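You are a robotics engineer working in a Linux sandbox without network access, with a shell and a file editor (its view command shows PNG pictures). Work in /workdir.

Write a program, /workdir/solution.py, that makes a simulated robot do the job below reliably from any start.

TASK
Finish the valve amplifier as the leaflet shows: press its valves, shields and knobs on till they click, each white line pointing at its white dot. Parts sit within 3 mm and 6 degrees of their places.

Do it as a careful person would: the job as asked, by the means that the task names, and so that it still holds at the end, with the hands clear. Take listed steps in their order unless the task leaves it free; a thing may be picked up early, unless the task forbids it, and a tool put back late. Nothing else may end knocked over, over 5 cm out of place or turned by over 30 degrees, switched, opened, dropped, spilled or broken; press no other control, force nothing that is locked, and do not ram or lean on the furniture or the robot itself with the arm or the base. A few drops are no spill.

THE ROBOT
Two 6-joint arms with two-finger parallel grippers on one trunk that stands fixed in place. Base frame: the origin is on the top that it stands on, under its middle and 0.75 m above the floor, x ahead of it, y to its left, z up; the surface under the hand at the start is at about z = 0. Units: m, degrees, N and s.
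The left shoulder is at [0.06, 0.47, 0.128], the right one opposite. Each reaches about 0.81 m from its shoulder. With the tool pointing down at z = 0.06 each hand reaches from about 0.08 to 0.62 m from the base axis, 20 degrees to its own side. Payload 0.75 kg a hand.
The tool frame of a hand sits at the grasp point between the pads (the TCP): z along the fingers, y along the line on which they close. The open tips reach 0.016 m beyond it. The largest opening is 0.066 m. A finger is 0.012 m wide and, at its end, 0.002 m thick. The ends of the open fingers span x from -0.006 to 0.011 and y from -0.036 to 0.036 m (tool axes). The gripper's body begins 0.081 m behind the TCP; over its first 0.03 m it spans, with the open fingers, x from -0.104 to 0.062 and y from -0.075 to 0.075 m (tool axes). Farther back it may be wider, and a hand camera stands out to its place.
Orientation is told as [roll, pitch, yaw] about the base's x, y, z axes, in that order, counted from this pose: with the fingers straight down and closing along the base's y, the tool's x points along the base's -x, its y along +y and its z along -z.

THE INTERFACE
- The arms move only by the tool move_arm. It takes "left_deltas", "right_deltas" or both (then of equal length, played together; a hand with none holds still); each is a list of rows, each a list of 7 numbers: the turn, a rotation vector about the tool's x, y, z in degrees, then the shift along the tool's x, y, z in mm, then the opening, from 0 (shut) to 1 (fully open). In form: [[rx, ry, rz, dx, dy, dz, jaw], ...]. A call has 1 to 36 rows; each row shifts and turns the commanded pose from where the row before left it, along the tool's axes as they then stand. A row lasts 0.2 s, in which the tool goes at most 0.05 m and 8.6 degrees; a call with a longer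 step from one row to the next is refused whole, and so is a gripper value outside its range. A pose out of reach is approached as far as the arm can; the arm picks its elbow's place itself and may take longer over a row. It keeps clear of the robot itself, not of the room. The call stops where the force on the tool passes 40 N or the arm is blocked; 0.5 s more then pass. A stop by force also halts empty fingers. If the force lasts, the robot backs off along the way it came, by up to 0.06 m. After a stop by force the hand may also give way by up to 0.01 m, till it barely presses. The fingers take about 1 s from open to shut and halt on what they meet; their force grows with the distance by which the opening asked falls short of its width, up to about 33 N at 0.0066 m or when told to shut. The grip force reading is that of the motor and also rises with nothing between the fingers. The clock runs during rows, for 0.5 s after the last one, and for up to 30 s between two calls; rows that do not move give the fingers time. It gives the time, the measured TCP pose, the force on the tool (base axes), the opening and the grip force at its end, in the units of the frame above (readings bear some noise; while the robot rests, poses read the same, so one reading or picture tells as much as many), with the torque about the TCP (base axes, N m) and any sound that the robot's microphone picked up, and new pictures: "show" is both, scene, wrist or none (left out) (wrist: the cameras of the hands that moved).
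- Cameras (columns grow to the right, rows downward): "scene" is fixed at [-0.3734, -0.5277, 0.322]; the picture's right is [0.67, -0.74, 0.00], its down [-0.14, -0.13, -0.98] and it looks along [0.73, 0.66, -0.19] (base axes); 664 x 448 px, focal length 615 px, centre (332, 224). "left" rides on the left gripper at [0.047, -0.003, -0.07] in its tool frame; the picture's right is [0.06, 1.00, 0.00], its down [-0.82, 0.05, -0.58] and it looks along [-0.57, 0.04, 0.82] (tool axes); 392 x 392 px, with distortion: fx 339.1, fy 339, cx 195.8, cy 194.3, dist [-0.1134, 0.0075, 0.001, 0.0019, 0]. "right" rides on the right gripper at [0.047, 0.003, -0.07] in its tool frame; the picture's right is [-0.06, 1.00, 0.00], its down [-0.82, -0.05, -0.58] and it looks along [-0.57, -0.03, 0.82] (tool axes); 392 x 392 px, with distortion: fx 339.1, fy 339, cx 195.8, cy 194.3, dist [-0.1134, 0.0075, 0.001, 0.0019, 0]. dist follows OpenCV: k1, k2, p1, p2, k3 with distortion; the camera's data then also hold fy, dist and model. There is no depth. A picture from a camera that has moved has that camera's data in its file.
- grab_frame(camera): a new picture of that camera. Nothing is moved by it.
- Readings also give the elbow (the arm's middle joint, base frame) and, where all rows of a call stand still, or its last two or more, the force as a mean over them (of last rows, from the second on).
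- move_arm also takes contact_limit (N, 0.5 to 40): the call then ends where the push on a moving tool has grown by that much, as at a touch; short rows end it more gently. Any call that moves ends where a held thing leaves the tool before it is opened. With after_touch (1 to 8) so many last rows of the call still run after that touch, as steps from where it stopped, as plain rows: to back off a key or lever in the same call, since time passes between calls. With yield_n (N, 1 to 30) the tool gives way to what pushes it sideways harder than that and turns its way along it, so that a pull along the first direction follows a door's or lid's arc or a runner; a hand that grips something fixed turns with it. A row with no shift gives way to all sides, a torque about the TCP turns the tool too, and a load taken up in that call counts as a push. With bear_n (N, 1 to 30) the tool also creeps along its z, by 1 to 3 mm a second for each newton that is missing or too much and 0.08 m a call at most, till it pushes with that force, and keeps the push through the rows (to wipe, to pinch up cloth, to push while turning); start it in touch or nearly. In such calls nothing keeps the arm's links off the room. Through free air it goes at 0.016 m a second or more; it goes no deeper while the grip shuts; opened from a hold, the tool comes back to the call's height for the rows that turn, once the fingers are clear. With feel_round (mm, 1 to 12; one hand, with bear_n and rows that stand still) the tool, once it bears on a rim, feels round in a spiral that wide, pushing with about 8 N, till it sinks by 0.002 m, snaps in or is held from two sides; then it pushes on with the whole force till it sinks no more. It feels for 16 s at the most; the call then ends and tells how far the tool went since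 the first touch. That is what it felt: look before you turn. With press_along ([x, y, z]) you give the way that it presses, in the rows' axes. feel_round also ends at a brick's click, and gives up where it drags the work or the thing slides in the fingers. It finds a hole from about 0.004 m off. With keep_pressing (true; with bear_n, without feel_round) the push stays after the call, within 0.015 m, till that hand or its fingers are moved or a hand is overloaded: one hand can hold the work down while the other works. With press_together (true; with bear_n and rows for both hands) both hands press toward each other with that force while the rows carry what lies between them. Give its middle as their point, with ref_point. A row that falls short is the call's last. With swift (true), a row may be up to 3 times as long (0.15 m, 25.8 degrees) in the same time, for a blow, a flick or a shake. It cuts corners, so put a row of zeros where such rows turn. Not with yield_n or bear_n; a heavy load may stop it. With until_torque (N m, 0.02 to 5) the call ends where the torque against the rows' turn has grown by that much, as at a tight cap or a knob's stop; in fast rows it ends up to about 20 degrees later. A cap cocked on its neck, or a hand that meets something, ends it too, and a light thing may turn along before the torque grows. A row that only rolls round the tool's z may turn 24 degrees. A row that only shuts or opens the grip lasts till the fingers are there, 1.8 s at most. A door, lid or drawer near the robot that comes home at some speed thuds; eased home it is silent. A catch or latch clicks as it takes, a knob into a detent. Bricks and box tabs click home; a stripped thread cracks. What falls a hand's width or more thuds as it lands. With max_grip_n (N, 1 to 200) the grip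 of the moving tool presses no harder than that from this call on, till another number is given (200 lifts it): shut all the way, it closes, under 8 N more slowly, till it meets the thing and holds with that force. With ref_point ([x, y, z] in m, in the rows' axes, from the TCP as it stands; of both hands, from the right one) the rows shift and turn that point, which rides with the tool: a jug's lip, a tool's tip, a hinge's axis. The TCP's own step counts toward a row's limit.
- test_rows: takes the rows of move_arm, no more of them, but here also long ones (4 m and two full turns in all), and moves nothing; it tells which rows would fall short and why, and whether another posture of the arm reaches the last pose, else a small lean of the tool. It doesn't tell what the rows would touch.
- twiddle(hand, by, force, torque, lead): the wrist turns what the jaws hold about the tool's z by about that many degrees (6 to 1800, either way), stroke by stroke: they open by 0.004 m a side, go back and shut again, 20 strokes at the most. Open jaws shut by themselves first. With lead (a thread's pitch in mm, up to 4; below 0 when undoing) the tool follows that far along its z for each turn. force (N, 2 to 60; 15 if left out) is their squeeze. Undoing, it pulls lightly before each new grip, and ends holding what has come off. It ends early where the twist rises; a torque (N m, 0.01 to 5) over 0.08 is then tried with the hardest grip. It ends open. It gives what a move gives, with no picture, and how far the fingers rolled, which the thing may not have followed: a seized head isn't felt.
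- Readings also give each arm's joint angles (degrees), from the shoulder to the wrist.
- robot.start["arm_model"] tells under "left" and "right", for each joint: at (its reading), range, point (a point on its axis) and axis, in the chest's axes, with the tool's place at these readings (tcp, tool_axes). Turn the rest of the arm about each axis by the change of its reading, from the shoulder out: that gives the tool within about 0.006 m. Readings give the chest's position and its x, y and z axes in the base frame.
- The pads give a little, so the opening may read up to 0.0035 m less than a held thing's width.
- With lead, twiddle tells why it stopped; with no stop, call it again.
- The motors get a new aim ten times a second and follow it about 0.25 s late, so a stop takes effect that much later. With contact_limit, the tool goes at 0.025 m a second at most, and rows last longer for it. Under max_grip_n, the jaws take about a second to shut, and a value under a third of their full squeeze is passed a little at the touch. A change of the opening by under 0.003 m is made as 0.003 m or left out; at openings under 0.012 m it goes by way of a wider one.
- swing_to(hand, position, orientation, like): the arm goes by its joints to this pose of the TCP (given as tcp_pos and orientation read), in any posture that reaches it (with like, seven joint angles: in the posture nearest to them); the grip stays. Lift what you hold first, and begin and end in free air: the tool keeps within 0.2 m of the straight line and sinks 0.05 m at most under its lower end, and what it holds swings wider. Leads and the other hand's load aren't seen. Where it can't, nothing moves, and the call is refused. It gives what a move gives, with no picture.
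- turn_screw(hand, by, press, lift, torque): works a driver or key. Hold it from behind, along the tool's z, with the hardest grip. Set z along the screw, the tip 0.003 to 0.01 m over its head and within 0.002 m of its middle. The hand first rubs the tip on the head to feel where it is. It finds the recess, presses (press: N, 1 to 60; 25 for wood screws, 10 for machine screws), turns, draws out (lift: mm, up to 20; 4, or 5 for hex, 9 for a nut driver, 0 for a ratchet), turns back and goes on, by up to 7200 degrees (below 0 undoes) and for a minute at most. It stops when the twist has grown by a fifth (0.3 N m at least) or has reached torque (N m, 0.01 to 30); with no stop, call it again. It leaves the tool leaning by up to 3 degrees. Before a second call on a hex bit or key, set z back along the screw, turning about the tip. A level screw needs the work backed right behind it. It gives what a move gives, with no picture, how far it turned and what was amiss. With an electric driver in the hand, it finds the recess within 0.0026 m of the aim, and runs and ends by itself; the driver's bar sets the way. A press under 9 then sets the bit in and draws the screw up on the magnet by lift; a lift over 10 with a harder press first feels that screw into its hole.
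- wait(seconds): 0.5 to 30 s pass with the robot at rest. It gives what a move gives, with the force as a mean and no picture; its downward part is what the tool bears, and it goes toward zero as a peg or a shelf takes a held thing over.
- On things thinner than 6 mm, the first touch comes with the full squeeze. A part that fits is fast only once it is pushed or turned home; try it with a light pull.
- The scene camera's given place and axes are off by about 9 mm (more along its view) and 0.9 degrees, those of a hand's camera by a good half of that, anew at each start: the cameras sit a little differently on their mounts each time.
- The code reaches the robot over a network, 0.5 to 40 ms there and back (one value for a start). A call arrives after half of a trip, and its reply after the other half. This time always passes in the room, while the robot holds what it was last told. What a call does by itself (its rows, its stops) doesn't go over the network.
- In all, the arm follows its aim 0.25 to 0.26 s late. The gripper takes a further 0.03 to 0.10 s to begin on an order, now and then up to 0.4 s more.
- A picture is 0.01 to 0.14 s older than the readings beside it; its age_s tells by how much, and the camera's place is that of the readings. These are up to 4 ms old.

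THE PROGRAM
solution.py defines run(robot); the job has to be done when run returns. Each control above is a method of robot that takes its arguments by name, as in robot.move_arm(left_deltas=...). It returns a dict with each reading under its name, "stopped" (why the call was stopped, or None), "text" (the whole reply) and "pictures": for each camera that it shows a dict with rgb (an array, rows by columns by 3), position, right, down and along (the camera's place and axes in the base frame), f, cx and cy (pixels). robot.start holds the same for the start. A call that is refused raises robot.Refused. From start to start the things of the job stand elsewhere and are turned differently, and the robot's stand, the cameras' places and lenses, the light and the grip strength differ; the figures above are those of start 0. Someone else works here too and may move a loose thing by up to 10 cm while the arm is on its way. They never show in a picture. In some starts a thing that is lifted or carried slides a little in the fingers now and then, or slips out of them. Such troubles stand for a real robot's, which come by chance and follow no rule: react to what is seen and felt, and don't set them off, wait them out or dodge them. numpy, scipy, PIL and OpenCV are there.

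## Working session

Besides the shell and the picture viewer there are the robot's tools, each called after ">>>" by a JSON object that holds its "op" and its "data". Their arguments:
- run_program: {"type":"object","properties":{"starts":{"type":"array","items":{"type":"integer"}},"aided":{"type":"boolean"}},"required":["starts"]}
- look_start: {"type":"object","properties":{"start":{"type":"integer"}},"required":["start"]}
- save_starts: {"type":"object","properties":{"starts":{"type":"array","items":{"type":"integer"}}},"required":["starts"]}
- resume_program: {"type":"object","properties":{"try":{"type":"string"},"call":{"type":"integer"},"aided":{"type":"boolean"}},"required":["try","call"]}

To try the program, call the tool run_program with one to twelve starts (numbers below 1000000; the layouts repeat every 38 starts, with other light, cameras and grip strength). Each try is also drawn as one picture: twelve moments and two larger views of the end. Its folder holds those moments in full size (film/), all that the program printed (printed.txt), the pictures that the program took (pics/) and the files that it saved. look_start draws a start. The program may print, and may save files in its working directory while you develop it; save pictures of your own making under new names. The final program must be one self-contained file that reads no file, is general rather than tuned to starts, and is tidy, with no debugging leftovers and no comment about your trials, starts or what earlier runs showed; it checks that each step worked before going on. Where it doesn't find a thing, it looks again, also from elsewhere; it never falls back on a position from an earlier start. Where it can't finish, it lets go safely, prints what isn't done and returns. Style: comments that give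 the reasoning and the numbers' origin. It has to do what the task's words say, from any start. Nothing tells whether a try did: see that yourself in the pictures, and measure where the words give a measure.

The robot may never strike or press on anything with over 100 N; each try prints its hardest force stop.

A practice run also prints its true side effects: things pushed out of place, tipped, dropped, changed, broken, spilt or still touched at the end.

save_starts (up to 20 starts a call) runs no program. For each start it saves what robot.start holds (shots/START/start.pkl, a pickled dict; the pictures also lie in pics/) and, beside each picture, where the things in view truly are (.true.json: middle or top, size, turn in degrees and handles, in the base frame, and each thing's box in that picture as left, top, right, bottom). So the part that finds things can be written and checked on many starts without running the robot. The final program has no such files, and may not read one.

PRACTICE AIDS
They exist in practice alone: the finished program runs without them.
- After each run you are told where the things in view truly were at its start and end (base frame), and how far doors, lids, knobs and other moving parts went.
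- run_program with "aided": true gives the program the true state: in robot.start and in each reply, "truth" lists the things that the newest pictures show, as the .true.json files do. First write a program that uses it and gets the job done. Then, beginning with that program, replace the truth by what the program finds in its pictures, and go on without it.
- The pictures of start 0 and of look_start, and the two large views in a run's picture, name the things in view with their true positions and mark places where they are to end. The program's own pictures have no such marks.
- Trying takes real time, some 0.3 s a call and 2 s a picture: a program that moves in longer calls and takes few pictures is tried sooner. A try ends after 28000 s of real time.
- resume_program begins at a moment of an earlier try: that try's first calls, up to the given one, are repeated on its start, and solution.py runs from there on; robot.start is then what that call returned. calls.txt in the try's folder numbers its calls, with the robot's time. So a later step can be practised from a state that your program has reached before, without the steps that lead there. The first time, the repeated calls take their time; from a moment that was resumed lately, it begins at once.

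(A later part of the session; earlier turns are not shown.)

>>> {"op": "run_program", "data": {"starts": [122,160,132,135,137,146,184,150,120,115,116,124]}}

```text
start 122: the program ran to its end; ended at 2762 s after 1336 calls; force stops 0; side effects: none; picture: runs/040_start122/film.png
truly, at the start (base frame, m): valve amplifier middle [0.305, 0.15, 0.051], turned -90.0 degrees; short valve middle [0.204, 0.403, 0.015], turned 172.0 degrees; short valve middle [0.285, 0.286, 0.038], turned 165.0 degrees; tall valve middle [0.329, 0.531, 0.015], turned -92.0 degrees; tall valve middle [0.379, 0.29, 0.015], turned -65.0 degrees; valve shield middle [0.388, -0.051, 0.024], turned 60.0 degrees; valve shield middle [0.343, -0.109, 0.046], turned -93.0 degrees; pointer knob middle [0.242, -0.03, 0.017], turned -93.0 degrees; pointer knob middle [0.293, 0.015, 0.011], turned -12.0 degrees; pointer knob middle [0.247, -0.075, 0.017], turned 5.0 degrees; synthesizer speed knob middle [0.358, -0.452, 0.064], turned to 135.0 degrees (shut 0.0, open 270.0); synthesizer decay knob middle [0.358, -0.508, 0.064], turned to 135.0 degrees (shut 0.0, open 270.0); synthesizer tune knob middle [0.358, -0.396, 0.064], turned to 135.0 degrees (shut 0.0, open 270.0); synthesizer level knob middle [0.358, -0.564, 0.064], turned to 135.0 degrees (shut 0.0, open 270.0); patch synthesizer middle [0.302, -0.48, 0.029], turned -90.0 degrees; green patch lead middle [0.391, -0.295, 0.003]
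truly, at the end (base frame, m): valve amplifier middle [0.305, 0.15, 0.051], turned -90.0 degrees; tall valve middle [0.303, 0.075, 0.099], turned -90.0 degrees; tall valve middle [0.303, 0.124, 0.099], turned -89.0 degrees; valve shield middle [0.303, 0.225, 0.088], turned 102.0 degrees; valve shield middle [0.303, 0.175, 0.088], turned -118.0 degrees; pointer knob middle [0.245, 0.15, 0.061], turned -90.0 degrees; pointer knob middle [0.245, 0.088, 0.061], turned -89.0 degrees; pointer knob middle [0.245, 0.212, 0.061], turned -91.0 degrees; synthesizer speed knob middle [0.358, -0.452, 0.064], turned to 135.0 degrees (shut 0.0, open 270.0); synthesizer decay knob middle [0.358, -0.508, 0.064], turned to 135.0 degrees (shut 0.0, open 270.0); synthesizer tune knob middle [0.358, -0.396, 0.064], turned to 135.0 degrees (shut 0.0, open 270.0); synthesizer level knob middle [0.358, -0.564, 0.064], turned to 135.0 degrees (shut 0.0, open 270.0); patch synthesizer middle [0.302, -0.48, 0.029], turned -90.0 degrees; valve board middle [0.293, 0.366, 0.012], turned -89.0 degrees; orange t-shirt middle [0.384, 0.617, 0.03], its own corners (two of the hem, then the upper outer ends) [[0.464, 0.623, 0.002], [0.394, 0.611, 0.001], [0.331, 0.714, 0.001], [0.438, 0.557, 0.001]], the middle of its top edge [0.304, 0.63, 0.009], 17% lying open; green plug middle [0.262, -0.316, 0.007], turned 90.0 degrees
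truly, parts that move: synthesizer speed knob turns from 0 (shut) to 270 (open) degrees: 135 at the start, 135 to 135 on the way, 135 at the end; synthesizer decay knob turns from 0 (shut) to 270 (open) degrees: 135 at the start, 135 to 135 on the way, 135 at the end; synthesizer tune knob turns from 0 (shut) to 270 (open) degrees: 135 at the start, 135 to 135 on the way, 135 at the end; synthesizer level knob turns from 0 (shut) to 270 (open) degrees: 135 at the start, 135 to 135 on the way, 135 at the end
Setback: a fitted part has popped out.
Setback: a knob is not where it was.

start 160: the program ran to its end; ended at 2558 s after 1211 calls; force stops 0; side effects: none; picture: runs/040_start160/film.png
truly, at the start (base frame, m): valve amplifier middle [0.305, 0.15, 0.051], turned -90.0 degrees; short valve middle [0.204, 0.403, 0.015], turned 172.0 degrees; short valve middle [0.285, 0.286, 0.038], turned 165.0 degrees; tall valve middle [0.328, 0.531, 0.015], turned -92.0 degrees; tall valve middle [0.379, 0.29, 0.015], turned -65.0 degrees; valve shield middle [0.388, -0.051, 0.024], turned 60.0 degrees; valve shield middle [0.343, -0.109, 0.046], turned -93.0 degrees; pointer knob middle [0.242, -0.03, 0.017], turned -93.0 degrees; pointer knob middle [0.293, 0.015, 0.011], turned -12.0 degrees; pointer knob middle [0.247, -0.075, 0.017], turned 5.0 degrees; knob board middle [0.295, -0.072, 0.004], turned -93.0 degrees; valve board middle [0.295, 0.365, 0.012], turned -90.0 degrees; red patch lead middle [0.392, -0.212, 0.003]; amplifier leaflet middle [0.574, 0.14, 0.133], turned -89.0 degrees; green patch lead middle [0.392, -0.294, 0.003]; orange t-shirt middle [0.384, 0.619, 0.034], its own corners (two of the hem, then the upper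 outer ends) [[0.464, 0.623, 0.001], [0.393, 0.611, 0.001], [0.331, 0.714, 0.001], [0.438, 0.558, 0.001]], the middle of its top edge [0.304, 0.631, 0.01], 17% lying open
truly, at the end (base frame, m): valve amplifier middle [0.305, 0.15, 0.051], turned -90.0 degrees; tall valve middle [0.303, 0.075, 0.099], turned -89.0 degrees; tall valve middle [0.303, 0.124, 0.099], turned -89.0 degrees; valve shield middle [0.303, 0.225, 0.088], turned 106.0 degrees; valve shield middle [0.303, 0.175, 0.088], turned -154.0 degrees; pointer knob middle [0.245, 0.15, 0.061], turned -90.0 degrees; pointer knob middle [0.245, 0.088, 0.061], turned -91.0 degrees; pointer knob middle [0.245, 0.212, 0.061], turned -90.0 degrees; synthesizer speed knob middle [0.358, -0.452, 0.064], turned to 135.0 degrees (shut 0.0, open 270.0); synthesizer decay knob middle [0.358, -0.508, 0.064], turned to 135.0 degrees (shut 0.0, open 270.0); synthesizer tune knob middle [0.358, -0.396, 0.064], turned to 135.0 degrees (shut 0.0, open 270.0); synthesizer level knob middle [0.358, -0.564, 0.064], turned to 135.0 degrees (shut 0.0, open 270.0); patch synthesizer middle [0.302, -0.48, 0.029], turned -90.0 degrees; valve board middle [0.294, 0.366, 0.012], turned -90.0 degrees; orange t-shirt middle [0.384, 0.618, 0.033], its own corners (two of the hem, then the upper outer ends) [[0.464, 0.623, 0.001], [0.393, 0.611, 0.001], [0.331, 0.714, 0.001], [0.438, 0.558, 0.001]], the middle of its top edge [0.304, 0.631, 0.01], 18% lying open; green plug middle [0.262, -0.316, 0.007], turned 90.0 degrees
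truly, parts that move: synthesizer tune knob turns from 0 (shut) to 270 (open) degrees: 135 at the start, 135 to 135 on the way, 135 at the end; window handle turns from 0 (shut) to 90 (open) degrees: 0 at the start, 0 to 0 on the way, 0 at the end; synthesizer speed knob turns from 0 (shut) to 270 (open) degrees: 135 at the start, 135 to 135 on the way, 135 at the end; synthesizer decay knob turns from 0 (shut) to 270 (open) degrees: 135 at the start, 135 to 135 on the way, 135 at the end; synthesizer level knob turns from 0 (shut) to 270 (open) degrees: 135 at the start, 135 to 135 on the way, 135 at the end

start 132: the program ran to its end; ended at 2376 s after 1122 calls; force stops 0; side effects: none; picture: runs/040_start132/film.png
truly, at the start (base frame, m): valve amplifier middle [0.355, 0.031, 0.051], turned -89.0 degrees; short valve middle [0.24, 0.384, 0.015], turned 9.0 degrees; short valve middle [0.198, 0.152, 0.015], turned 80.0 degrees; tall valve middle [0.366, 0.373, 0.015], turned 177.0 degrees; tall valve middle [0.307, 0.173, 0.042], turned -64.0 degrees; valve shield middle [0.34, -0.143, 0.046], turned -97.0 degrees; valve shield middle [0.348, -0.212, 0.026], turned -166.0 degrees; pointer knob middle [0.237, -0.125, 0.017], turned -97.0 degrees; pointer knob middle [0.284, -0.13, 0.017], turned 86.0 degrees; pointer knob middle [0.207, -0.225, 0.017], turned -24.0 degrees; knob board middle [0.287, -0.171, 0.004], turned -97.0 degrees; valve board middle [0.295, 0.265, 0.012], turned -90.0 degrees; red plug middle [0.262, -0.291, 0.007], turned 90.0 degrees; amplifier leaflet middle [0.584, 0.083, 0.133], turned -86.0 degrees; red patch lead middle [0.391, -0.312, 0.003]; red plug middle [0.262, -0.333, 0.007], turned 90.0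 degrees
truly, at the end (base frame, m): valve amplifier middle [0.355, 0.031, 0.051], turned -89.0 degrees; short valve middle [0.352, 0.056, 0.086], turned -88.0 degrees; short valve middle [0.351, 0.106, 0.086], turned -88.0 degrees; tall valve middle [0.354, -0.044, 0.099], turned -88.0 degrees; tall valve middle [0.353, 0.005, 0.099], turned -87.0 degrees; valve shield middle [0.352, 0.056, 0.088], turned 173.0 degrees; valve shield middle [0.351, 0.106, 0.088], turned -80.0 degrees; pointer knob middle [0.295, 0.03, 0.061], turned -89.0 degrees; pointer knob middle [0.296, -0.032, 0.061], turned -89.0 degrees; pointer knob middle [0.293, 0.092, 0.061], turned -89.0 degrees; synthesizer tune knob middle [0.358, -0.496, 0.064], turned to 135.0 degrees (shut 0.0, open 270.0); synthesizer speed knob middle [0.358, -0.552, 0.064], turned to 135.0 degrees (shut 0.0, open 270.0); synthesizer decay knob middle [0.358, -0.608, 0.064], turned to 135.0 degrees (shut 0.0, open 270.0); patch synthesizer middle [0.302, -0.58, 0.029], turned -90.0 degrees; orange t-shirt middle [0.385, 0.519, 0.034], its own corners (two of the hem, then the upper outer ends) [[0.464, 0.523, 0.001], [0.394, 0.511, 0.001], [0.331, 0.614, 0.001], [0.438, 0.457, 0.001]], the middle of its top edge [0.304, 0.531, 0.01], 17% lying open; green plug middle [0.262, -0.416, 0.007], turned 90.0 degrees
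truly, parts that move: synthesizer tune knob turns from 0 (shut) to 270 (open) degrees: 135 at the start, 135 to 135 on the way, 135 at the end; synthesizer speed knob turns from 0 (shut) to 270 (open) degrees: 135 at the start, 135 to 135 on the way, 135 at the end; synthesizer decay knob turns from 0 (shut) to 270 (open) degrees: 135 at the start, 135 to 135 on the way, 135 at the end
Setback: a tall valve has tipped in the fingers.

start 135: the program ran to its end; ended at 3207 s after 1476 calls; force stops 0; side effects: none; picture: runs/040_start135/film.png
truly, at the start (base frame, m): valve amplifier middle [0.305, 0.05, 0.051], turned -90.0 degrees; short valve middle [0.26, 0.234, 0.045], turned -90.0 degrees; tall valve middle [0.341, 0.379, 0.015], turned 0.0 degrees; tall valve middle [0.341, 0.18, 0.049], turned -7.0 degrees; valve shield middle [0.353, -0.08, 0.018], turned 88.0 degrees; valve shield middle [0.279, -0.201, 0.026], turned 135.0 degrees; pointer knob middle [0.216, -0.088, 0.017], turned 89.0 degrees; pointer knob middle [0.269, -0.152, 0.017], turned -99.0 degrees; pointer knob middle [0.22, -0.185, 0.017], turned -99.0 degrees; valve board middle [0.295, 0.265, 0.012], turned -90.0 degrees; knob board middle [0.281, -0.154, 0.004], turned -99.0 degrees; amplifier leaflet middle [0.538, 0.114, 0.133], turned -82.0 degrees; red plug middle [0.262, -0.291, 0.007], turned 90.0 degrees; red plug middle [0.262, -0.333, 0.007], turned 90.0 degrees; red patch lead middle [0.392, -0.312, 0.003]; green plug middle [0.262, -0.374, 0.007], turned 90.0 degrees
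truly, at the end (base frame, m): valve amplifier middle [0.305, 0.05, 0.051], turned -90.0 degrees; short valve middle [0.303, 0.075, 0.086], turned -90.0 degrees; short valve middle [0.303, 0.125, 0.086], turned -89.0 degrees; tall valve middle [0.303, -0.025, 0.099], turned -90.0 degrees; tall valve middle [0.303, 0.024, 0.099], turned -89.0 degrees; valve shield middle [0.303, 0.125, 0.088], turned -28.0 degrees; valve shield middle [0.303, 0.075, 0.088], turned -117.0 degrees; pointer knob middle [0.245, 0.112, 0.061], turned -90.0 degrees; pointer knob middle [0.245, -0.012, 0.061], turned -92.0 degrees; pointer knob middle [0.245, 0.05, 0.061], turned -90.0 degrees; synthesizer tune knob middle [0.358, -0.496, 0.064], turned to 135.0 degrees (shut 0.0, open 270.0); synthesizer speed knob middle [0.358, -0.552, 0.064], turned to 135.0 degrees (shut 0.0, open 270.0); synthesizer decay knob middle [0.358, -0.608, 0.064], turned to 135.0 degrees (shut 0.0, open 270.0); patch synthesizer middle [0.302, -0.58, 0.029], turned -90.0 degrees; green plug middle [0.262, -0.416, 0.007], turned 90.0 degrees; green plug middle [0.262, -0.374, 0.007], turned 90.0 degrees
truly, parts that move: synthesizer tune knob turns from 0 (shut) to 270 (open) degrees: 135 at the start, 135 to 135 on the way, 135 at the end; synthesizer speed knob turns from 0 (shut) to 270 (open) degrees: 135 at the start, 135 to 135 on the way, 135 at the end; synthesizer decay knob turns from 0 (shut) to 270 (open) degrees: 135 at the start, 135 to 135 on the way, 135 at the end; synthesizer level knob turns from 0 (shut) to 270 (open) degrees: 135 at the start, 135 to 135 on the way, 135 at the end
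Setback: stopped in row 6 (left hand): the held thing left the tool; the commanded pose is now the measured one.
Setback: a short valve has slipped out.
Setback: a knob has slid so that it can't be brought to its place.
Setback: a knob is not where it was.
Setback: a knob has slid so that it can't be brought to its place.

start 137: the program ran to its end; ended at 2088 s after 988 calls; force stops 0; side effects: none; picture: runs/040_start137/film.png
truly, at the start (base frame, m): valve amplifier middle [0.268, -0.026, 0.051], turned -89.0 degrees; short valve middle [0.21, 0.196, 0.045], turned -90.0 degrees; short valve middle [0.21, 0.134, 0.045], turned -90.0 degrees; tall valve middle [0.291, 0.288, 0.015], turned 13.0 degrees; tall valve middle [0.366, 0.159, 0.015], turned 89.0 degrees; valve shield middle [0.263, -0.223, 0.026], turned -102.0 degrees; valve shield middle [0.217, -0.277, 0.027], turned 144.0 degrees; pointer knob middle [0.162, -0.226, 0.017], turned -94.0 degrees; pointer knob middle [0.207, -0.219, 0.017], turned 34.0 degrees; pointer knob middle [0.159, -0.27, 0.017], turned 27.0 degrees; knob board middle [0.214, -0.27, 0.004], turned -94.0 degrees; amplifier leaflet middle [0.521, -0.055, 0.133], turned -99.0 degrees; valve board middle [0.245, 0.165, 0.012], turned -90.0 degrees; red plug middle [0.212, -0.391, 0.007], turned 90.0 degrees; red patch lead middle [0.341, -0.412, 0.003]; red plug middle [0.212, -0.433, 0.007], turned 90.0 degrees
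truly, at the end (base frame, m): valve amplifier middle [0.268, -0.026, 0.051], turned -89.0 degrees; short valve middle [0.265, 0.049, 0.086], turned -89.0 degrees; short valve middle [0.266, -0.001, 0.086], turned -89.0 degrees; tall valve middle [0.266, -0.052, 0.099], turned -89.0 degrees; tall valve middle [0.266, -0.101, 0.099], turned -89.0 degrees; valve shield middle [0.266, -0.001, 0.088], turned 16.0 degrees; valve shield middle [0.265, 0.049, 0.088], turned -134.0 degrees; pointer knob middle [0.208, -0.088, 0.061], turned -90.0 degrees; pointer knob middle [0.207, 0.036, 0.061], turned -90.0 degrees; pointer knob middle [0.208, -0.026, 0.061], turned -90.0 degrees; synthesizer tune knob middle [0.308, -0.596, 0.064], turned to 135.0 degrees (shut 0.0, open 270.0); orange t-shirt middle [0.334, 0.419, 0.034], its own corners (two of the hem, then the upper outer ends) [[0.414, 0.423, 0.001], [0.344, 0.411, 0.001], [0.281, 0.514, 0.001], [0.388, 0.357, 0.001]], the middle of its top edge [0.254, 0.431, 0.01], 17% lying open; green plug middle [0.212, -0.474, 0.007], turned 90.0 degrees; synthesizer speed knob middle [0.308, -0.652, 0.064], turned to 135.0 degrees (shut 0.0, open 270.0); red plug middle [0.212, -0.433, 0.007], turned 90.0 degrees; green plug middle [0.212, -0.516, 0.007], turned 90.0 degrees
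truly, parts that move: synthesizer tune knob turns from 0 (shut) to 270 (open) degrees: 135 at the start, 135 to 135 on the way, 135 at the end; synthesizer speed knob turns from 0 (shut) to 270 (open) degrees: 135 at the start, 135 to 135 on the way, 135 at the end

start 146: the program ran to its end; ended at 1643 s after 814 calls; force stops 0; side effects: none; picture: runs/040_start146/film.png
truly, at the start (base frame, m): valve amplifier middle [0.32, 0.076, 0.051], turned -87.0 degrees; short valve middle [0.263, 0.32, 0.045], turned -87.0 degrees; short valve middle [0.105, 0.203, 0.015], turned -177.0 degrees; tall valve middle [0.352, 0.429, 0.015], turned -92.0 degrees; tall valve middle [0.336, 0.261, 0.058], turned -87.0 degrees; valve shield middle [0.331, -0.109, 0.027], turned -103.0 degrees; valve shield middle [0.35, -0.192, 0.046], turned -91.0 degrees; pointer knob middle [0.265, -0.102, 0.017], turned 147.0 degrees; pointer knob middle [0.289, -0.157, 0.017], turned -91.0 degrees; pointer knob middle [0.236, -0.206, 0.017], turned -144.0 degrees; valve board middle [0.299, 0.291, 0.012], turned -87.0 degrees; knob board middle [0.301, -0.157, 0.004], turned -91.0 degrees; amplifier leaflet middle [0.566, 0.07, 0.133], turned -86.0 degrees; red plug middle [0.262, -0.291, 0.007], turned 90.0 degrees; red patch lead middle [0.391, -0.312, 0.003]; red plug middle [0.262, -0.333, 0.007], turned 90.0 degrees
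truly, at the end (base frame, m): valve amplifier middle [0.32, 0.076, 0.051], turned -87.0 degrees; short valve middle [0.314, 0.151, 0.086], turned -86.0 degrees; short valve middle [0.317, 0.101, 0.086], turned -87.0 degrees; tall valve middle [0.321, 0.001, 0.099], turned -88.0 degrees; tall valve middle [0.319, 0.05, 0.099], turned -86.0 degrees; valve shield middle [0.314, 0.151, 0.088], turned -2.0 degrees; valve shield middle [0.317, 0.101, 0.088], turned -177.0 degrees; pointer knob middle [0.26, 0.073, 0.061], turned -87.0 degrees; pointer knob middle [0.257, 0.135, 0.061], turned -88.0 degrees; pointer knob middle [0.263, 0.011, 0.061], turned -86.0 degrees; synthesizer tune knob middle [0.358, -0.496, 0.064], turned to 135.0 degrees (shut 0.0, open 270.0); synthesizer speed knob middle [0.358, -0.552, 0.064], turned to 135.0 degrees (shut 0.0, open 270.0); synthesizer decay knob middle [0.358, -0.608, 0.064], turned to 135.0 degrees (shut 0.0, open 270.0); orange t-shirt middle [0.385, 0.519, 0.034], its own corners (two of the hem, then the upper outer ends) [[0.464, 0.523, 0.001], [0.394, 0.511, 0.001], [0.331, 0.614, 0.001], [0.438, 0.457, 0.001]], the middle of its top edge [0.304, 0.531, 0.01], 17% lying open; patch synthesizer middle [0.302, -0.58, 0.029], turned -90.0 degrees; green plug middle [0.262, -0.416, 0.007], turned 90.0 degrees
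truly, parts that move: synthesizer tune knob turns from 0 (shut) to 270 (open) degrees: 135 at the start, 135 to 135 on the way, 135 at the end; synthesizer speed knob turns from 0 (shut) to 270 (open) degrees: 135 at the start, 135 to 135 on the way, 135 at the end; synthesizer decay knob turns from 0 (shut) to 270 (open) degrees: 135 at the start, 135 to 135 on the way, 135 at the end

start 184: the program ran to its end; ended at 2592 s after 1246 calls; force stops 0; side effects: none; picture: runs/040_start184/film.png
truly, at the start (base frame, m): valve amplifier middle [0.32, 0.076, 0.051], turned -87.0 degrees; short valve middle [0.263, 0.32, 0.045], turned -87.0 degrees; short valve middle [0.105, 0.203, 0.015], turned -177.0 degrees; tall valve middle [0.352, 0.429, 0.015], turned -92.0 degrees; tall valve middle [0.336, 0.261, 0.058], turned -87.0 degrees; valve shield middle [0.331, -0.109, 0.027], turned -103.0 degrees; valve shield middle [0.35, -0.192, 0.046], turned -91.0 degrees; pointer knob middle [0.265, -0.102, 0.017], turned 147.0 degrees; pointer knob middle [0.289, -0.157, 0.017], turned -91.0 degrees; pointer knob middle [0.236, -0.206, 0.017], turned -144.0 degrees; knob board middle [0.301, -0.157, 0.004], turned -91.0 degrees; amplifier leaflet middle [0.566, 0.07, 0.133], turned -86.0 degrees; valve board middle [0.299, 0.291, 0.012], turned -87.0 degrees; red plug middle [0.262, -0.291, 0.007], turned 90.0 degrees; red patch lead middle [0.391, -0.312, 0.003]; red plug middle [0.262, -0.333, 0.007], turned 90.0 degrees
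truly, at the end (base frame, m): valve amplifier middle [0.32, 0.076, 0.051], turned -87.0 degrees; tall valve middle [0.321, 0.001, 0.099], turned -89.0 degrees; tall valve middle [0.319, 0.05, 0.099], turned -87.0 degrees; valve shield middle [0.314, 0.151, 0.088], turned -89.0 degrees; valve shield middle [0.317, 0.101, 0.088], turned -175.0 degrees; pointer knob middle [0.26, 0.073, 0.061], turned -87.0 degrees; pointer knob middle [0.257, 0.135, 0.061], turned -87.0 degrees; pointer knob middle [0.263, 0.011, 0.061], turned -87.0 degrees; synthesizer tune knob middle [0.358, -0.496, 0.064], turned to 135.0 degrees (shut 0.0, open 270.0); synthesizer speed knob middle [0.358, -0.552, 0.064], turned to 135.0 degrees (shut 0.0, open 270.0); synthesizer decay knob middle [0.358, -0.608, 0.064], turned to 135.0 degrees (shut 0.0, open 270.0); patch synthesizer middle [0.302, -0.58, 0.029], turned -90.0 degrees; orange t-shirt middle [0.385, 0.519, 0.034], its own corners (two of the hem, then the upper outer ends) [[0.464, 0.523, 0.001], [0.394, 0.511, 0.001], [0.331, 0.614, 0.001], [0.438, 0.457, 0.001]], the middle of its top edge [0.304, 0.531, 0.01], 17% lying open; green plug middle [0.262, -0.416, 0.007], turned 90.0 degrees; green plug middle [0.262, -0.374, 0.007], turned 90.0 degrees; synthesizer level knob middle [0.358, -0.664, 0.064], turned to 135.0 degrees (shut 0.0, open 270.0)
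truly, parts that move: synthesizer tune knob turns from 0 (shut) to 270 (open) degrees: 135 at the start, 135 to 135 on the way, 135 at the end; synthesizer speed knob turns from 0 (shut) to 270 (open) degrees: 135 at the start, 135 to 135 on the way, 135 at the end; synthesizer decay knob turns from 0 (shut) to 270 (open) degrees: 135 at the start, 135 to 135 on the way, 135 at the end; synthesizer level knob turns from 0 (shut) to 270 (open) degrees: 135 at the start, 135 to 135 on the way, 135 at the end
Setback: a shield has slid so that it can't be brought to its place.
Setback: a shield is not where it was.
Setback: a knob has slid so that it can't be brought to its place.
Setback: a knob is not where it was.

start 150: the program ran to its end; ended at 1905 s after 959 calls; force stops 0; side effects: none; picture: runs/040_start150/film.png
truly, at the start (base frame, m): valve amplifier middle [0.305, 0.163, 0.051], turned -85.0 degrees; short valve middle [0.242, 0.448, 0.015], turned 100.0 degrees; short valve middle [0.261, 0.333, 0.045], turned -92.0 degrees; tall valve middle [0.335, 0.503, 0.015], turned -101.0 degrees; tall valve middle [0.331, 0.331, 0.058], turned -92.0 degrees; valve shield middle [0.34, -0.014, 0.046], turned -85.0 degrees; valve shield middle [0.461, -0.058, 0.018], turned -173.0 degrees; pointer knob middle [0.235, -0.016, 0.017], turned -85.0 degrees; pointer knob middle [0.295, -0.025, 0.017], turned 32.0 degrees; pointer knob middle [0.265, -0.101, 0.017], turned 28.0 degrees; synthesizer speed knob middle [0.358, -0.452, 0.064], turned to 135.0 degrees (shut 0.0, open 270.0); synthesizer decay knob middle [0.358, -0.508, 0.064], turned to 135.0 degrees (shut 0.0, open 270.0); synthesizer tune knob middle [0.358, -0.396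, 0.064], turned to 135.0 degrees (shut 0.0, open 270.0); synthesizer level knob middle [0.358, -0.564, 0.064], turned to 135.0 degrees (shut 0.0, open 270.0); patch synthesizer middle [0.302, -0.48, 0.029], turned -90.0 degrees; green patch lead middle [0.391, -0.295, 0.003]
truly, at the end (base frame, m): valve amplifier middle [0.305, 0.163, 0.051], turned -85.0 degrees; tall valve middle [0.31, 0.089, 0.099], turned -84.0 degrees; tall valve middle [0.306, 0.137, 0.099], turned -85.0 degrees; valve shield middle [0.301, 0.188, 0.088], turned -81.0 degrees; valve shield middle [0.297, 0.238, 0.088], turned -170.0 degrees; pointer knob middle [0.241, 0.22, 0.061], turned -86.0 degrees; pointer knob middle [0.251, 0.097, 0.061], turned -86.0 degrees; pointer knob middle [0.246, 0.159, 0.061], turned -85.0 degrees; synthesizer speed knob middle [0.358, -0.452, 0.064], turned to 135.0 degrees (shut 0.0, open 270.0); synthesizer decay knob middle [0.358, -0.508, 0.064], turned to 135.0 degrees (shut 0.0, open 270.0); synthesizer tune knob middle [0.358, -0.396, 0.064], turned to 135.0 degrees (shut 0.0, open 270.0); synthesizer level knob middle [0.358, -0.564, 0.064], turned to 135.0 degrees (shut 0.0, open 270.0); patch synthesizer middle [0.302, -0.48, 0.029], turned -90.0 degrees; valve board middle [0.297, 0.364, 0.012], turned -92.0 degrees; green plug middle [0.262, -0.316, 0.007], turned 90.0 degrees; orange t-shirt middle [0.385, 0.619, 0.034], its own corners (two of the hem, then the upper outer ends) [[0.464, 0.623, 0.001], [0.394, 0.611, 0.001], [0.331, 0.714, 0.001], [0.438, 0.557, 0.001]], the middle of its top edge [0.304, 0.631, 0.01], 17% lying open
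truly, parts that move: synthesizer speed knob turns from 0 (shut) to 270 (open) degrees: 135 at the start, 135 to 135 on the way, 135 at the end; synthesizer decay knob turns from 0 (shut) to 270 (open) degrees: 135 at the start, 135 to 135 on the way, 135 at the end; synthesizer tune knob turns from 0 (shut) to 270 (open) degrees: 135 at the start, 135 to 135 on the way, 135 at the end; synthesizer level knob turns from 0 (shut) to 270 (open) degrees: 135 at the start, 135 to 135 on the way, 135 at the end; window handle turns from 0 (shut) to 90 (open) degrees: 0 at the start, 0 to 0 on the way, 0 at the end
Setback: a knob has slid so that it can't be brought to its place.

start 120: the program ran to its end; ended at 2657 s after 1217 calls; force stops 0; side effects: none; picture: runs/040_start120/film.png
truly, at the start (base frame, m): valve amplifier middle [0.279, 0.046, 0.051], turned 5.0 degrees; short valve middle [0.268, 0.345, 0.015], turned 75.0 degrees; short valve middle [0.26, 0.234, 0.045], turned -90.0 degrees; tall valve middle [0.319, 0.376, 0.015], turned -173.0 degrees; tall valve middle [0.443, 0.262, 0.015], turned -179.0 degrees; valve shield middle [0.355, -0.142, 0.027], turned 135.0 degrees; valve shield middle [0.314, -0.27, 0.018], turned -93.0 degrees; pointer knob middle [0.256, -0.106, 0.017], turned 92.0 degrees; pointer knob middle [0.28, -0.151, 0.017], turned 38.0 degrees; pointer knob middle [0.24, -0.202, 0.017], turned -90.0 degrees; valve board middle [0.295, 0.265, 0.012], turned -90.0 degrees; knob board middle [0.295, -0.162, 0.004], turned -90.0 degrees; amplifier leaflet middle [0.553, 0.028, 0.133], turned -90.0 degrees; red plug middle [0.262, -0.291, 0.007], turned 90.0 degrees; red patch lead middle [0.392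, -0.312, 0.003]; green plug middle [0.262, -0.374, 0.007], turned 90.0 degrees
truly, at the end (base frame, m): valve amplifier middle [0.279, 0.046, 0.051], turned 5.0 degrees; short valve middle [0.254, 0.042, 0.086], turned 5.0 degrees; tall valve middle [0.305, 0.047, 0.099], turned 5.0 degrees; tall valve middle [0.354, 0.051, 0.099], turned 4.0 degrees; valve shield middle [0.204, 0.038, 0.088], turned -56.0 degrees; valve shield middle [0.254, 0.042, 0.088], turned 5.0 degrees; pointer knob middle [0.346, -0.008, 0.061], turned 5.0 degrees; pointer knob middle [0.284, -0.013, 0.061], turned 5.0 degrees; pointer knob middle [0.222, -0.019, 0.061], turned 5.0 degrees; synthesizer tune knob middle [0.358, -0.496, 0.064], turned to 135.0 degrees (shut 0.0, open 270.0); synthesizer speed knob middle [0.358, -0.552, 0.064], turned to 135.0 degrees (shut 0.0, open 270.0); synthesizer decay knob middle [0.358, -0.608, 0.064], turned to 135.0 degrees (shut 0.0, open 270.0); patch synthesizer middle [0.302, -0.58, 0.029], turned -90.0 degrees; orange t-shirt middle [0.384, 0.519, 0.034], its own corners (two of the hem, then the upper outer ends) [[0.464, 0.523, 0.001], [0.393, 0.511, 0.001], [0.331, 0.614, 0.001], [0.438, 0.458, 0.001]], the middle of its top edge [0.304, 0.531, 0.01], 17% lying open; green plug middle [0.262, -0.416, 0.007], turned 90.0 degrees; green plug middle [0.262, -0.374, 0.007], turned 90.0 degrees
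truly, parts that move: synthesizer tune knob turns from 0 (shut) to 270 (open) degrees: 135 at the start, 135 to 135 on the way, 135 at the end; synthesizer speed knob turns from 0 (shut) to 270 (open) degrees: 135 at the start, 135 to 135 on the way, 135 at the end; synthesizer decay knob turns from 0 (shut) to 270 (open) degrees: 135 at the start, 135 to 135 on the way, 135 at the end
Setback: a short valve is not where it was.
Setback: a shield is not where it was.

start 115: the program ran to its end; ended at 3081 s after 1452 calls; force stops 0; side effects: none; picture: runs/040_start115/film.png
truly, at the start (base frame, m): valve amplifier middle [0.305, 0.05, 0.051], turned -90.0 degrees; short valve middle [0.218, 0.381, 0.015], turned 97.0 degrees; short valve middle [0.279, 0.188, 0.015], turned -82.0 degrees; tall valve middle [0.33, 0.296, 0.058], turned -90.0 degrees; tall valve middle [0.345, 0.18, 0.049], turned 75.0 degrees; valve shield middle [0.373, -0.127, 0.026], turned 3.0 degrees; valve shield middle [0.319, -0.218, 0.027], turned 65.0 degrees; pointer knob middle [0.232, -0.122, 0.017], turned -92.0 degrees; pointer knob middle [0.285, -0.084, 0.011], turned 177.0 degrees; pointer knob middle [0.207, -0.188, 0.017], turned -43.0 degrees; knob board middle [0.286, -0.163, 0.004], turned -92.0 degrees; valve board middle [0.295, 0.265, 0.012], turned -90.0 degrees; amplifier leaflet middle [0.574, 0.167, 0.133], turned -87.0 degrees; red plug middle [0.262, -0.291, 0.007], turned 90.0 degrees; red patch lead middle [0.392, -0.312, 0.003]; red plug middle [0.262, -0.333, 0.007], turned 90.0 degrees
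truly, at the end (base frame, m): valve amplifier middle [0.305, 0.05, 0.051], turned -90.0 degrees; tall valve middle [0.303, 0.024, 0.099], turned -89.0 degrees; tall valve middle [0.303, -0.025, 0.099], turned -89.0 degrees; valve shield middle [0.303, 0.125, 0.088], turned 0.0 degrees; valve shield middle [0.303, 0.075, 0.088], turned -16.0 degrees; pointer knob middle [0.245, 0.05, 0.061], turned -90.0 degrees; pointer knob middle [0.245, -0.012, 0.061], turned -91.0 degrees; pointer knob middle [0.245, 0.112, 0.061], turned -90.0 degrees; synthesizer tune knob middle [0.358, -0.496, 0.064], turned to 135.0 degrees (shut 0.0, open 270.0); synthesizer speed knob middle [0.358, -0.552, 0.064], turned to 135.0 degrees (shut 0.0, open 270.0); synthesizer decay knob middle [0.358, -0.608, 0.064], turned to 135.0 degrees (shut 0.0, open 270.0); orange t-shirt middle [0.384, 0.519, 0.034], its own corners (two of the hem, then the upper outer ends) [[0.464, 0.523, 0.001], [0.393, 0.511, 0.001], [0.331, 0.614, 0.001], [0.438, 0.458, 0.001]], the middle of its top edge [0.304, 0.531, 0.01], 17% lying open; patch synthesizer middle [0.302, -0.58, 0.029], turned -90.0 degrees; green plug middle [0.262, -0.416, 0.007], turned 90.0 degrees; green plug middle [0.262, -0.374, 0.007], turned 90.0 degrees; synthesizer level knob middle [0.358, -0.664, 0.064], turned to 135.0 degrees (shut 0.0, open 270.0)
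truly, parts that move: synthesizer tune knob turns from 0 (shut) to 270 (open) degrees: 135 at the start, 135 to 135 on the way, 135 at the end; synthesizer speed knob turns from 0 (shut) to 270 (open) degrees: 135 at the start, 135 to 135 on the way, 135 at the end; synthesizer decay knob turns from 0 (shut) to 270 (open) degrees: 135 at the start, 135 to 135 on the way, 135 at the end; synthesizer level knob turns from 0 (shut) to 270 (open) degrees: 135 at the start, 135 to 135 on the way, 135 at the end
Setback: stopped in row 4 (left hand): the held thing left the tool; the commanded pose is now the measured one.
Setback: a tall valve has slipped out.

start 116: the program ran to its end; ended at 11388 s after 4609 calls; force stops 0; side effects: none; picture: runs/040_start116/film.png
truly, at the start (base frame, m): valve amplifier middle [0.313, 0.022, 0.051], turned -180.0 degrees; short valve middle [0.242, 0.382, 0.015], turned 179.0 degrees; short valve middle [0.255, 0.185, 0.02], turned -49.0 degrees; tall valve middle [0.471, 0.342, 0.015], turned 5.0 degrees; tall valve middle [0.366, 0.129, 0.015], turned 90.0 degrees; valve shield middle [0.345, -0.128, 0.046], turned -90.0 degrees; valve shield middle [0.323, -0.192, 0.027], turned 87.0 degrees; pointer knob middle [0.198, -0.164, 0.011], turned -89.0 degrees; pointer knob middle [0.283, -0.146, 0.017], turned 170.0 degrees; pointer knob middle [0.262, -0.198, 0.017], turned 89.0 degrees; knob board middle [0.295, -0.162, 0.004], turned -90.0 degrees; valve board middle [0.295, 0.265, 0.012], turned -90.0 degrees; red plug middle [0.262, -0.291, 0.007], turned 90.0 degrees; red patch lead middle [0.392, -0.312, 0.003]; red plug middle [0.262, -0.333, 0.007], turned 90.0 degrees; amplifier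 leaflet middle [0.578, 0.03, 0.133], turned -84.0 degrees
truly, at the end (base frame, m): valve amplifier middle [0.313, 0.022, 0.051], turned -180.0 degrees; short valve middle [0.388, 0.024, 0.086], turned -179.0 degrees; short valve middle [0.338, 0.024, 0.086], turned -179.0 degrees; tall valve middle [0.287, 0.023, 0.099], turned -179.0 degrees; valve shield middle [0.345, -0.128, 0.046], turned -90.0 degrees; valve shield middle [0.323, -0.192, 0.027], turned 87.0 degrees; pointer knob middle [0.262, -0.198, 0.017], turned 89.0 degrees; synthesizer tune knob middle [0.358, -0.496, 0.064], turned to 135.0 degrees (shut 0.0, open 270.0); synthesizer speed knob middle [0.358, -0.552, 0.064], turned to 135.0 degrees (shut 0.0, open 270.0); synthesizer decay knob middle [0.358, -0.608, 0.064], turned to 135.0 degrees (shut 0.0, open 270.0); patch synthesizer middle [0.302, -0.58, 0.029], turned -90.0 degrees; green plug middle [0.262, -0.416, 0.007], turned 90.0 degrees; orange t-shirt middle [0.384, 0.519, 0.034], its own corners (two of the hem, then the upper outer ends) [[0.464, 0.523, 0.001], [0.393, 0.511, 0.001], [0.331, 0.614, 0.001], [0.438, 0.458, 0.001]], the middle of its top edge [0.304, 0.531, 0.01], 17% lying open; green plug middle [0.262, -0.374, 0.007], turned 90.0 degrees; synthesizer level knob middle [0.358, -0.664, 0.064], turned to 135.0 degrees (shut 0.0, open 270.0); red plug middle [0.262, -0.333, 0.007], turned 90.0 degrees
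truly, parts that move: synthesizer tune knob turns from 0 (shut) to 270 (open) degrees: 135 at the start, 135 to 135 on the way, 135 at the end; synthesizer speed knob turns from 0 (shut) to 270 (open) degrees: 135 at the start, 135 to 135 on the way, 135 at the end; synthesizer decay knob turns from 0 (shut) to 270 (open) degrees: 135 at the start, 135 to 135 on the way, 135 at the end; synthesizer level knob turns from 0 (shut) to 270 (open) degrees: 135 at the start, 135 to 135 on the way, 135 at the end
Setback: no tall valve is to be seen.
Setback: no tall valve is to be seen.
Setback: no tall valve is to be seen.
Setback: no tall valve is to be seen.
Setback: no tall valve is to be seen.
Setback: no tall valve is to be seen.
Setback: no tall valve is to be seen.
Setback: no tall valve is to be seen.
Setback: no tall valve is to be seen.
Setback: no tall valve is to be seen.
Not done: the tall valve in place 4, counted from the GAIN side.
Not done: the shield in place 2, counted from the GAIN side.
Not done: the shield in place 1, counted from the GAIN side.
Not done: the knob in place 1, counted from the GAIN side.
Not done: the knob in place 2, counted from the GAIN side.
Not done: the knob in place 3, counted from the GAIN side.

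start 124: the program ran to its end; ended at 2199 s after 1031 calls; force stops 0; side effects: none; picture: runs/040_start124/film.png
truly, at the start (base frame, m): valve amplifier middle [0.305, 0.05, 0.051], turned -90.0 degrees; short valve middle [0.268, 0.299, 0.045], turned -91.0 degrees; short valve middle [0.266, 0.237, 0.045], turned -91.0 degrees; tall valve middle [0.343, 0.345, 0.015], turned -102.0 degrees; tall valve middle [0.326, 0.187, 0.015], turned -94.0 degrees; valve shield middle [0.353, -0.118, 0.026], turned 165.0 degrees; valve shield middle [0.351, -0.229, 0.026], turned -22.0 degrees; pointer knob middle [0.218, -0.121, 0.017], turned -50.0 degrees; pointer knob middle [0.283, -0.147, 0.017], turned -173.0 degrees; pointer knob middle [0.232, -0.191, 0.017], turned -115.0 degrees; knob board middle [0.288, -0.171, 0.004], turned -81.0 degrees; valve board middle [0.302, 0.267, 0.012], turned -91.0 degrees; red plug middle [0.262, -0.291, 0.007], turned 90.0 degrees; amplifier leaflet middle [0.564, 0.125, 0.133], turned -86.0 degrees; red patch lead middle [0.392, -0.312, 0.003]; red plug middle [0.262, -0.333, 0.007], turned 90.0 degrees
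truly, at the end (base frame, m): valve amplifier middle [0.305, 0.05, 0.051], turned -90.0 degrees; short valve middle [0.303, 0.125, 0.086], turned -90.0 degrees; short valve middle [0.303, 0.075, 0.086], turned -90.0 degrees; tall valve middle [0.303, -0.025, 0.099], turned -89.0 degrees; tall valve middle [0.303, 0.024, 0.099], turned -89.0 degrees; valve shield middle [0.303, 0.075, 0.088], turned 161.0 degrees; valve shield middle [0.303, 0.125, 0.088], turned -20.0 degrees; pointer knob middle [0.245, 0.112, 0.061], turned -87.0 degrees; pointer knob middle [0.245, 0.05, 0.061], turned -90.0 degrees; pointer knob middle [0.245, -0.012, 0.061], turned -90.0 degrees; synthesizer tune knob middle [0.358, -0.496, 0.064], turned to 135.0 degrees (shut 0.0, open 270.0); synthesizer speed knob middle [0.358, -0.552, 0.064], turned to 135.0 degrees (shut 0.0, open 270.0); synthesizer decay knob middle [0.358, -0.608, 0.064], turned to 135.0 degrees (shut 0.0, open 270.0); patch synthesizer middle [0.302, -0.58, 0.029], turned -90.0 degrees; orange t-shirt middle [0.384, 0.519, 0.034], its own corners (two of the hem, then the upper outer ends) [[0.464, 0.523, 0.001], [0.393, 0.511, 0.001], [0.331, 0.614, 0.001], [0.438, 0.458, 0.001]], the middle of its top edge [0.304, 0.531, 0.01], 17% lying open; green plug middle [0.262, -0.416, 0.007], turned 90.0 degrees
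truly, parts that move: synthesizer tune knob turns from 0 (shut) to 270 (open) degrees: 135 at the start, 135 to 135 on the way, 135 at the end; synthesizer speed knob turns from 0 (shut) to 270 (open) degrees: 135 at the start, 135 to 135 on the way, 135 at the end; synthesizer decay knob turns from 0 (shut) to 270 (open) degrees: 135 at the start, 135 to 135 on the way, 135 at the end
```

View /workdir/runs/040_start116/film.png

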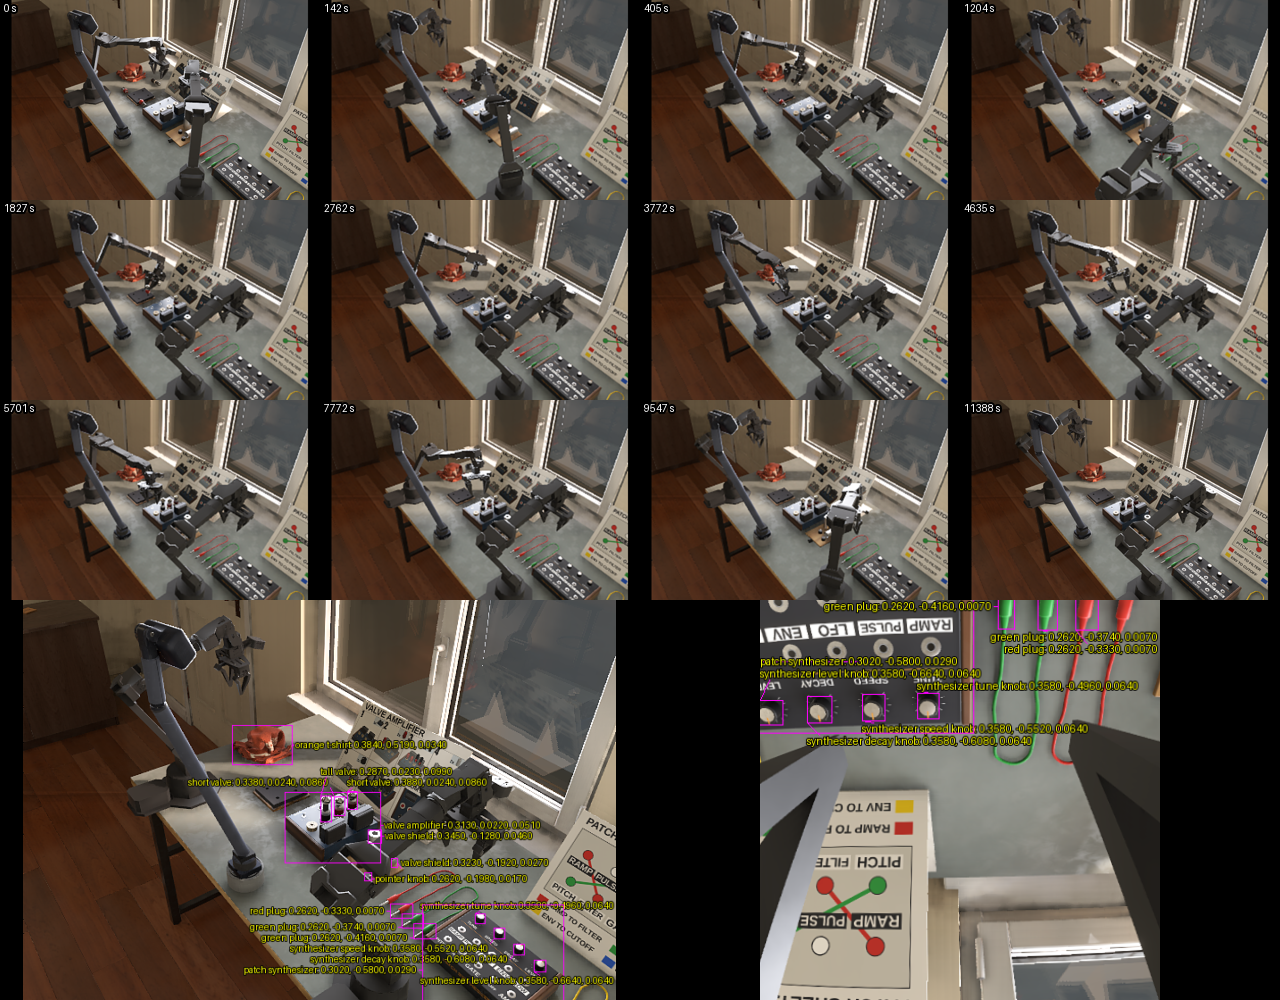

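```bash
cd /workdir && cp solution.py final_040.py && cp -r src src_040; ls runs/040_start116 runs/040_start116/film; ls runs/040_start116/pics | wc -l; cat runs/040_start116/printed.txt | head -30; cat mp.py
```

```text
runs/040_start116:
calls.txt
film
film.png
pics
printed.txt
solution.py

runs/040_start116/film:
00_0s.png
01_142s.png
02_405s.png
03_1204s.png
04_1827s.png
05_2762s.png
06_3772s.png
07_4635s.png
08_5701s.png
09_7772s.png
10_9547s.png
11_11388s.png
3848
Setback: no tall valve is to be seen.
Setback: no tall valve is to be seen.
Setback: no tall valve is to be seen.
Setback: no tall valve is to be seen.
Setback: no tall valve is to be seen.
Setback: no tall valve is to be seen.
Setback: no tall valve is to be seen.
Setback: no tall valve is to be seen.
Setback: no tall valve is to be seen.
Setback: no tall valve is to be seen.
Not done: the tall valve in place 4, counted from the GAIN side.
Not done: the shield in place 2, counted from the GAIN side.
Not done: the shield in place 1, counted from the GAIN side.
Not done: the knob in place 1, counted from the GAIN side.
Not done: the knob in place 2, counted from the GAIN side.
Not done: the knob in place 3, counted from the GAIN side.
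# montage of a run's own pictures: mp.py run start first last [cols] [scale] [step]
import sys,glob,os,cv2,numpy as np,json
run,st,a,b=sys.argv[1:5];cols=int(sys.argv[5]) if len(sys.argv)>5 else 6;sc=float(sys.argv[6]) if len(sys.argv)>6 else .6;step=int(sys.argv[7]) if len(sys.argv)>7 else 1
F=sorted(glob.glob(f'runs/{run}_start{st}/pics/*.png'),key=lambda f:int(os.path.basename(f).split('_')[0]))
F=[f for f in F if int(a)<=int(os.path.basename(f).split('_')[0])<=int(b) and 'scene' not in f][::step]
T=[]
for f in F:
    im=cv2.resize(cv2.imread(f),None,fx=sc,fy=sc,interpolation=cv2.INTER_AREA);cv2.putText(im,os.path.basename(f)[:-4],(2,12),0,.45,(0,255,255),1);T.append(im)
while len(T)%cols:T.append(T[0]*0)
cv2.imwrite('v/a.png',np.vstack([np.hstack(T[i:i+cols]) for i in range(0,len(T),cols)]));print(len(F))
```

```bash
cd /workdir && python3 mp.py 040 116 0 110 8 .42 2
```

```text
17
```

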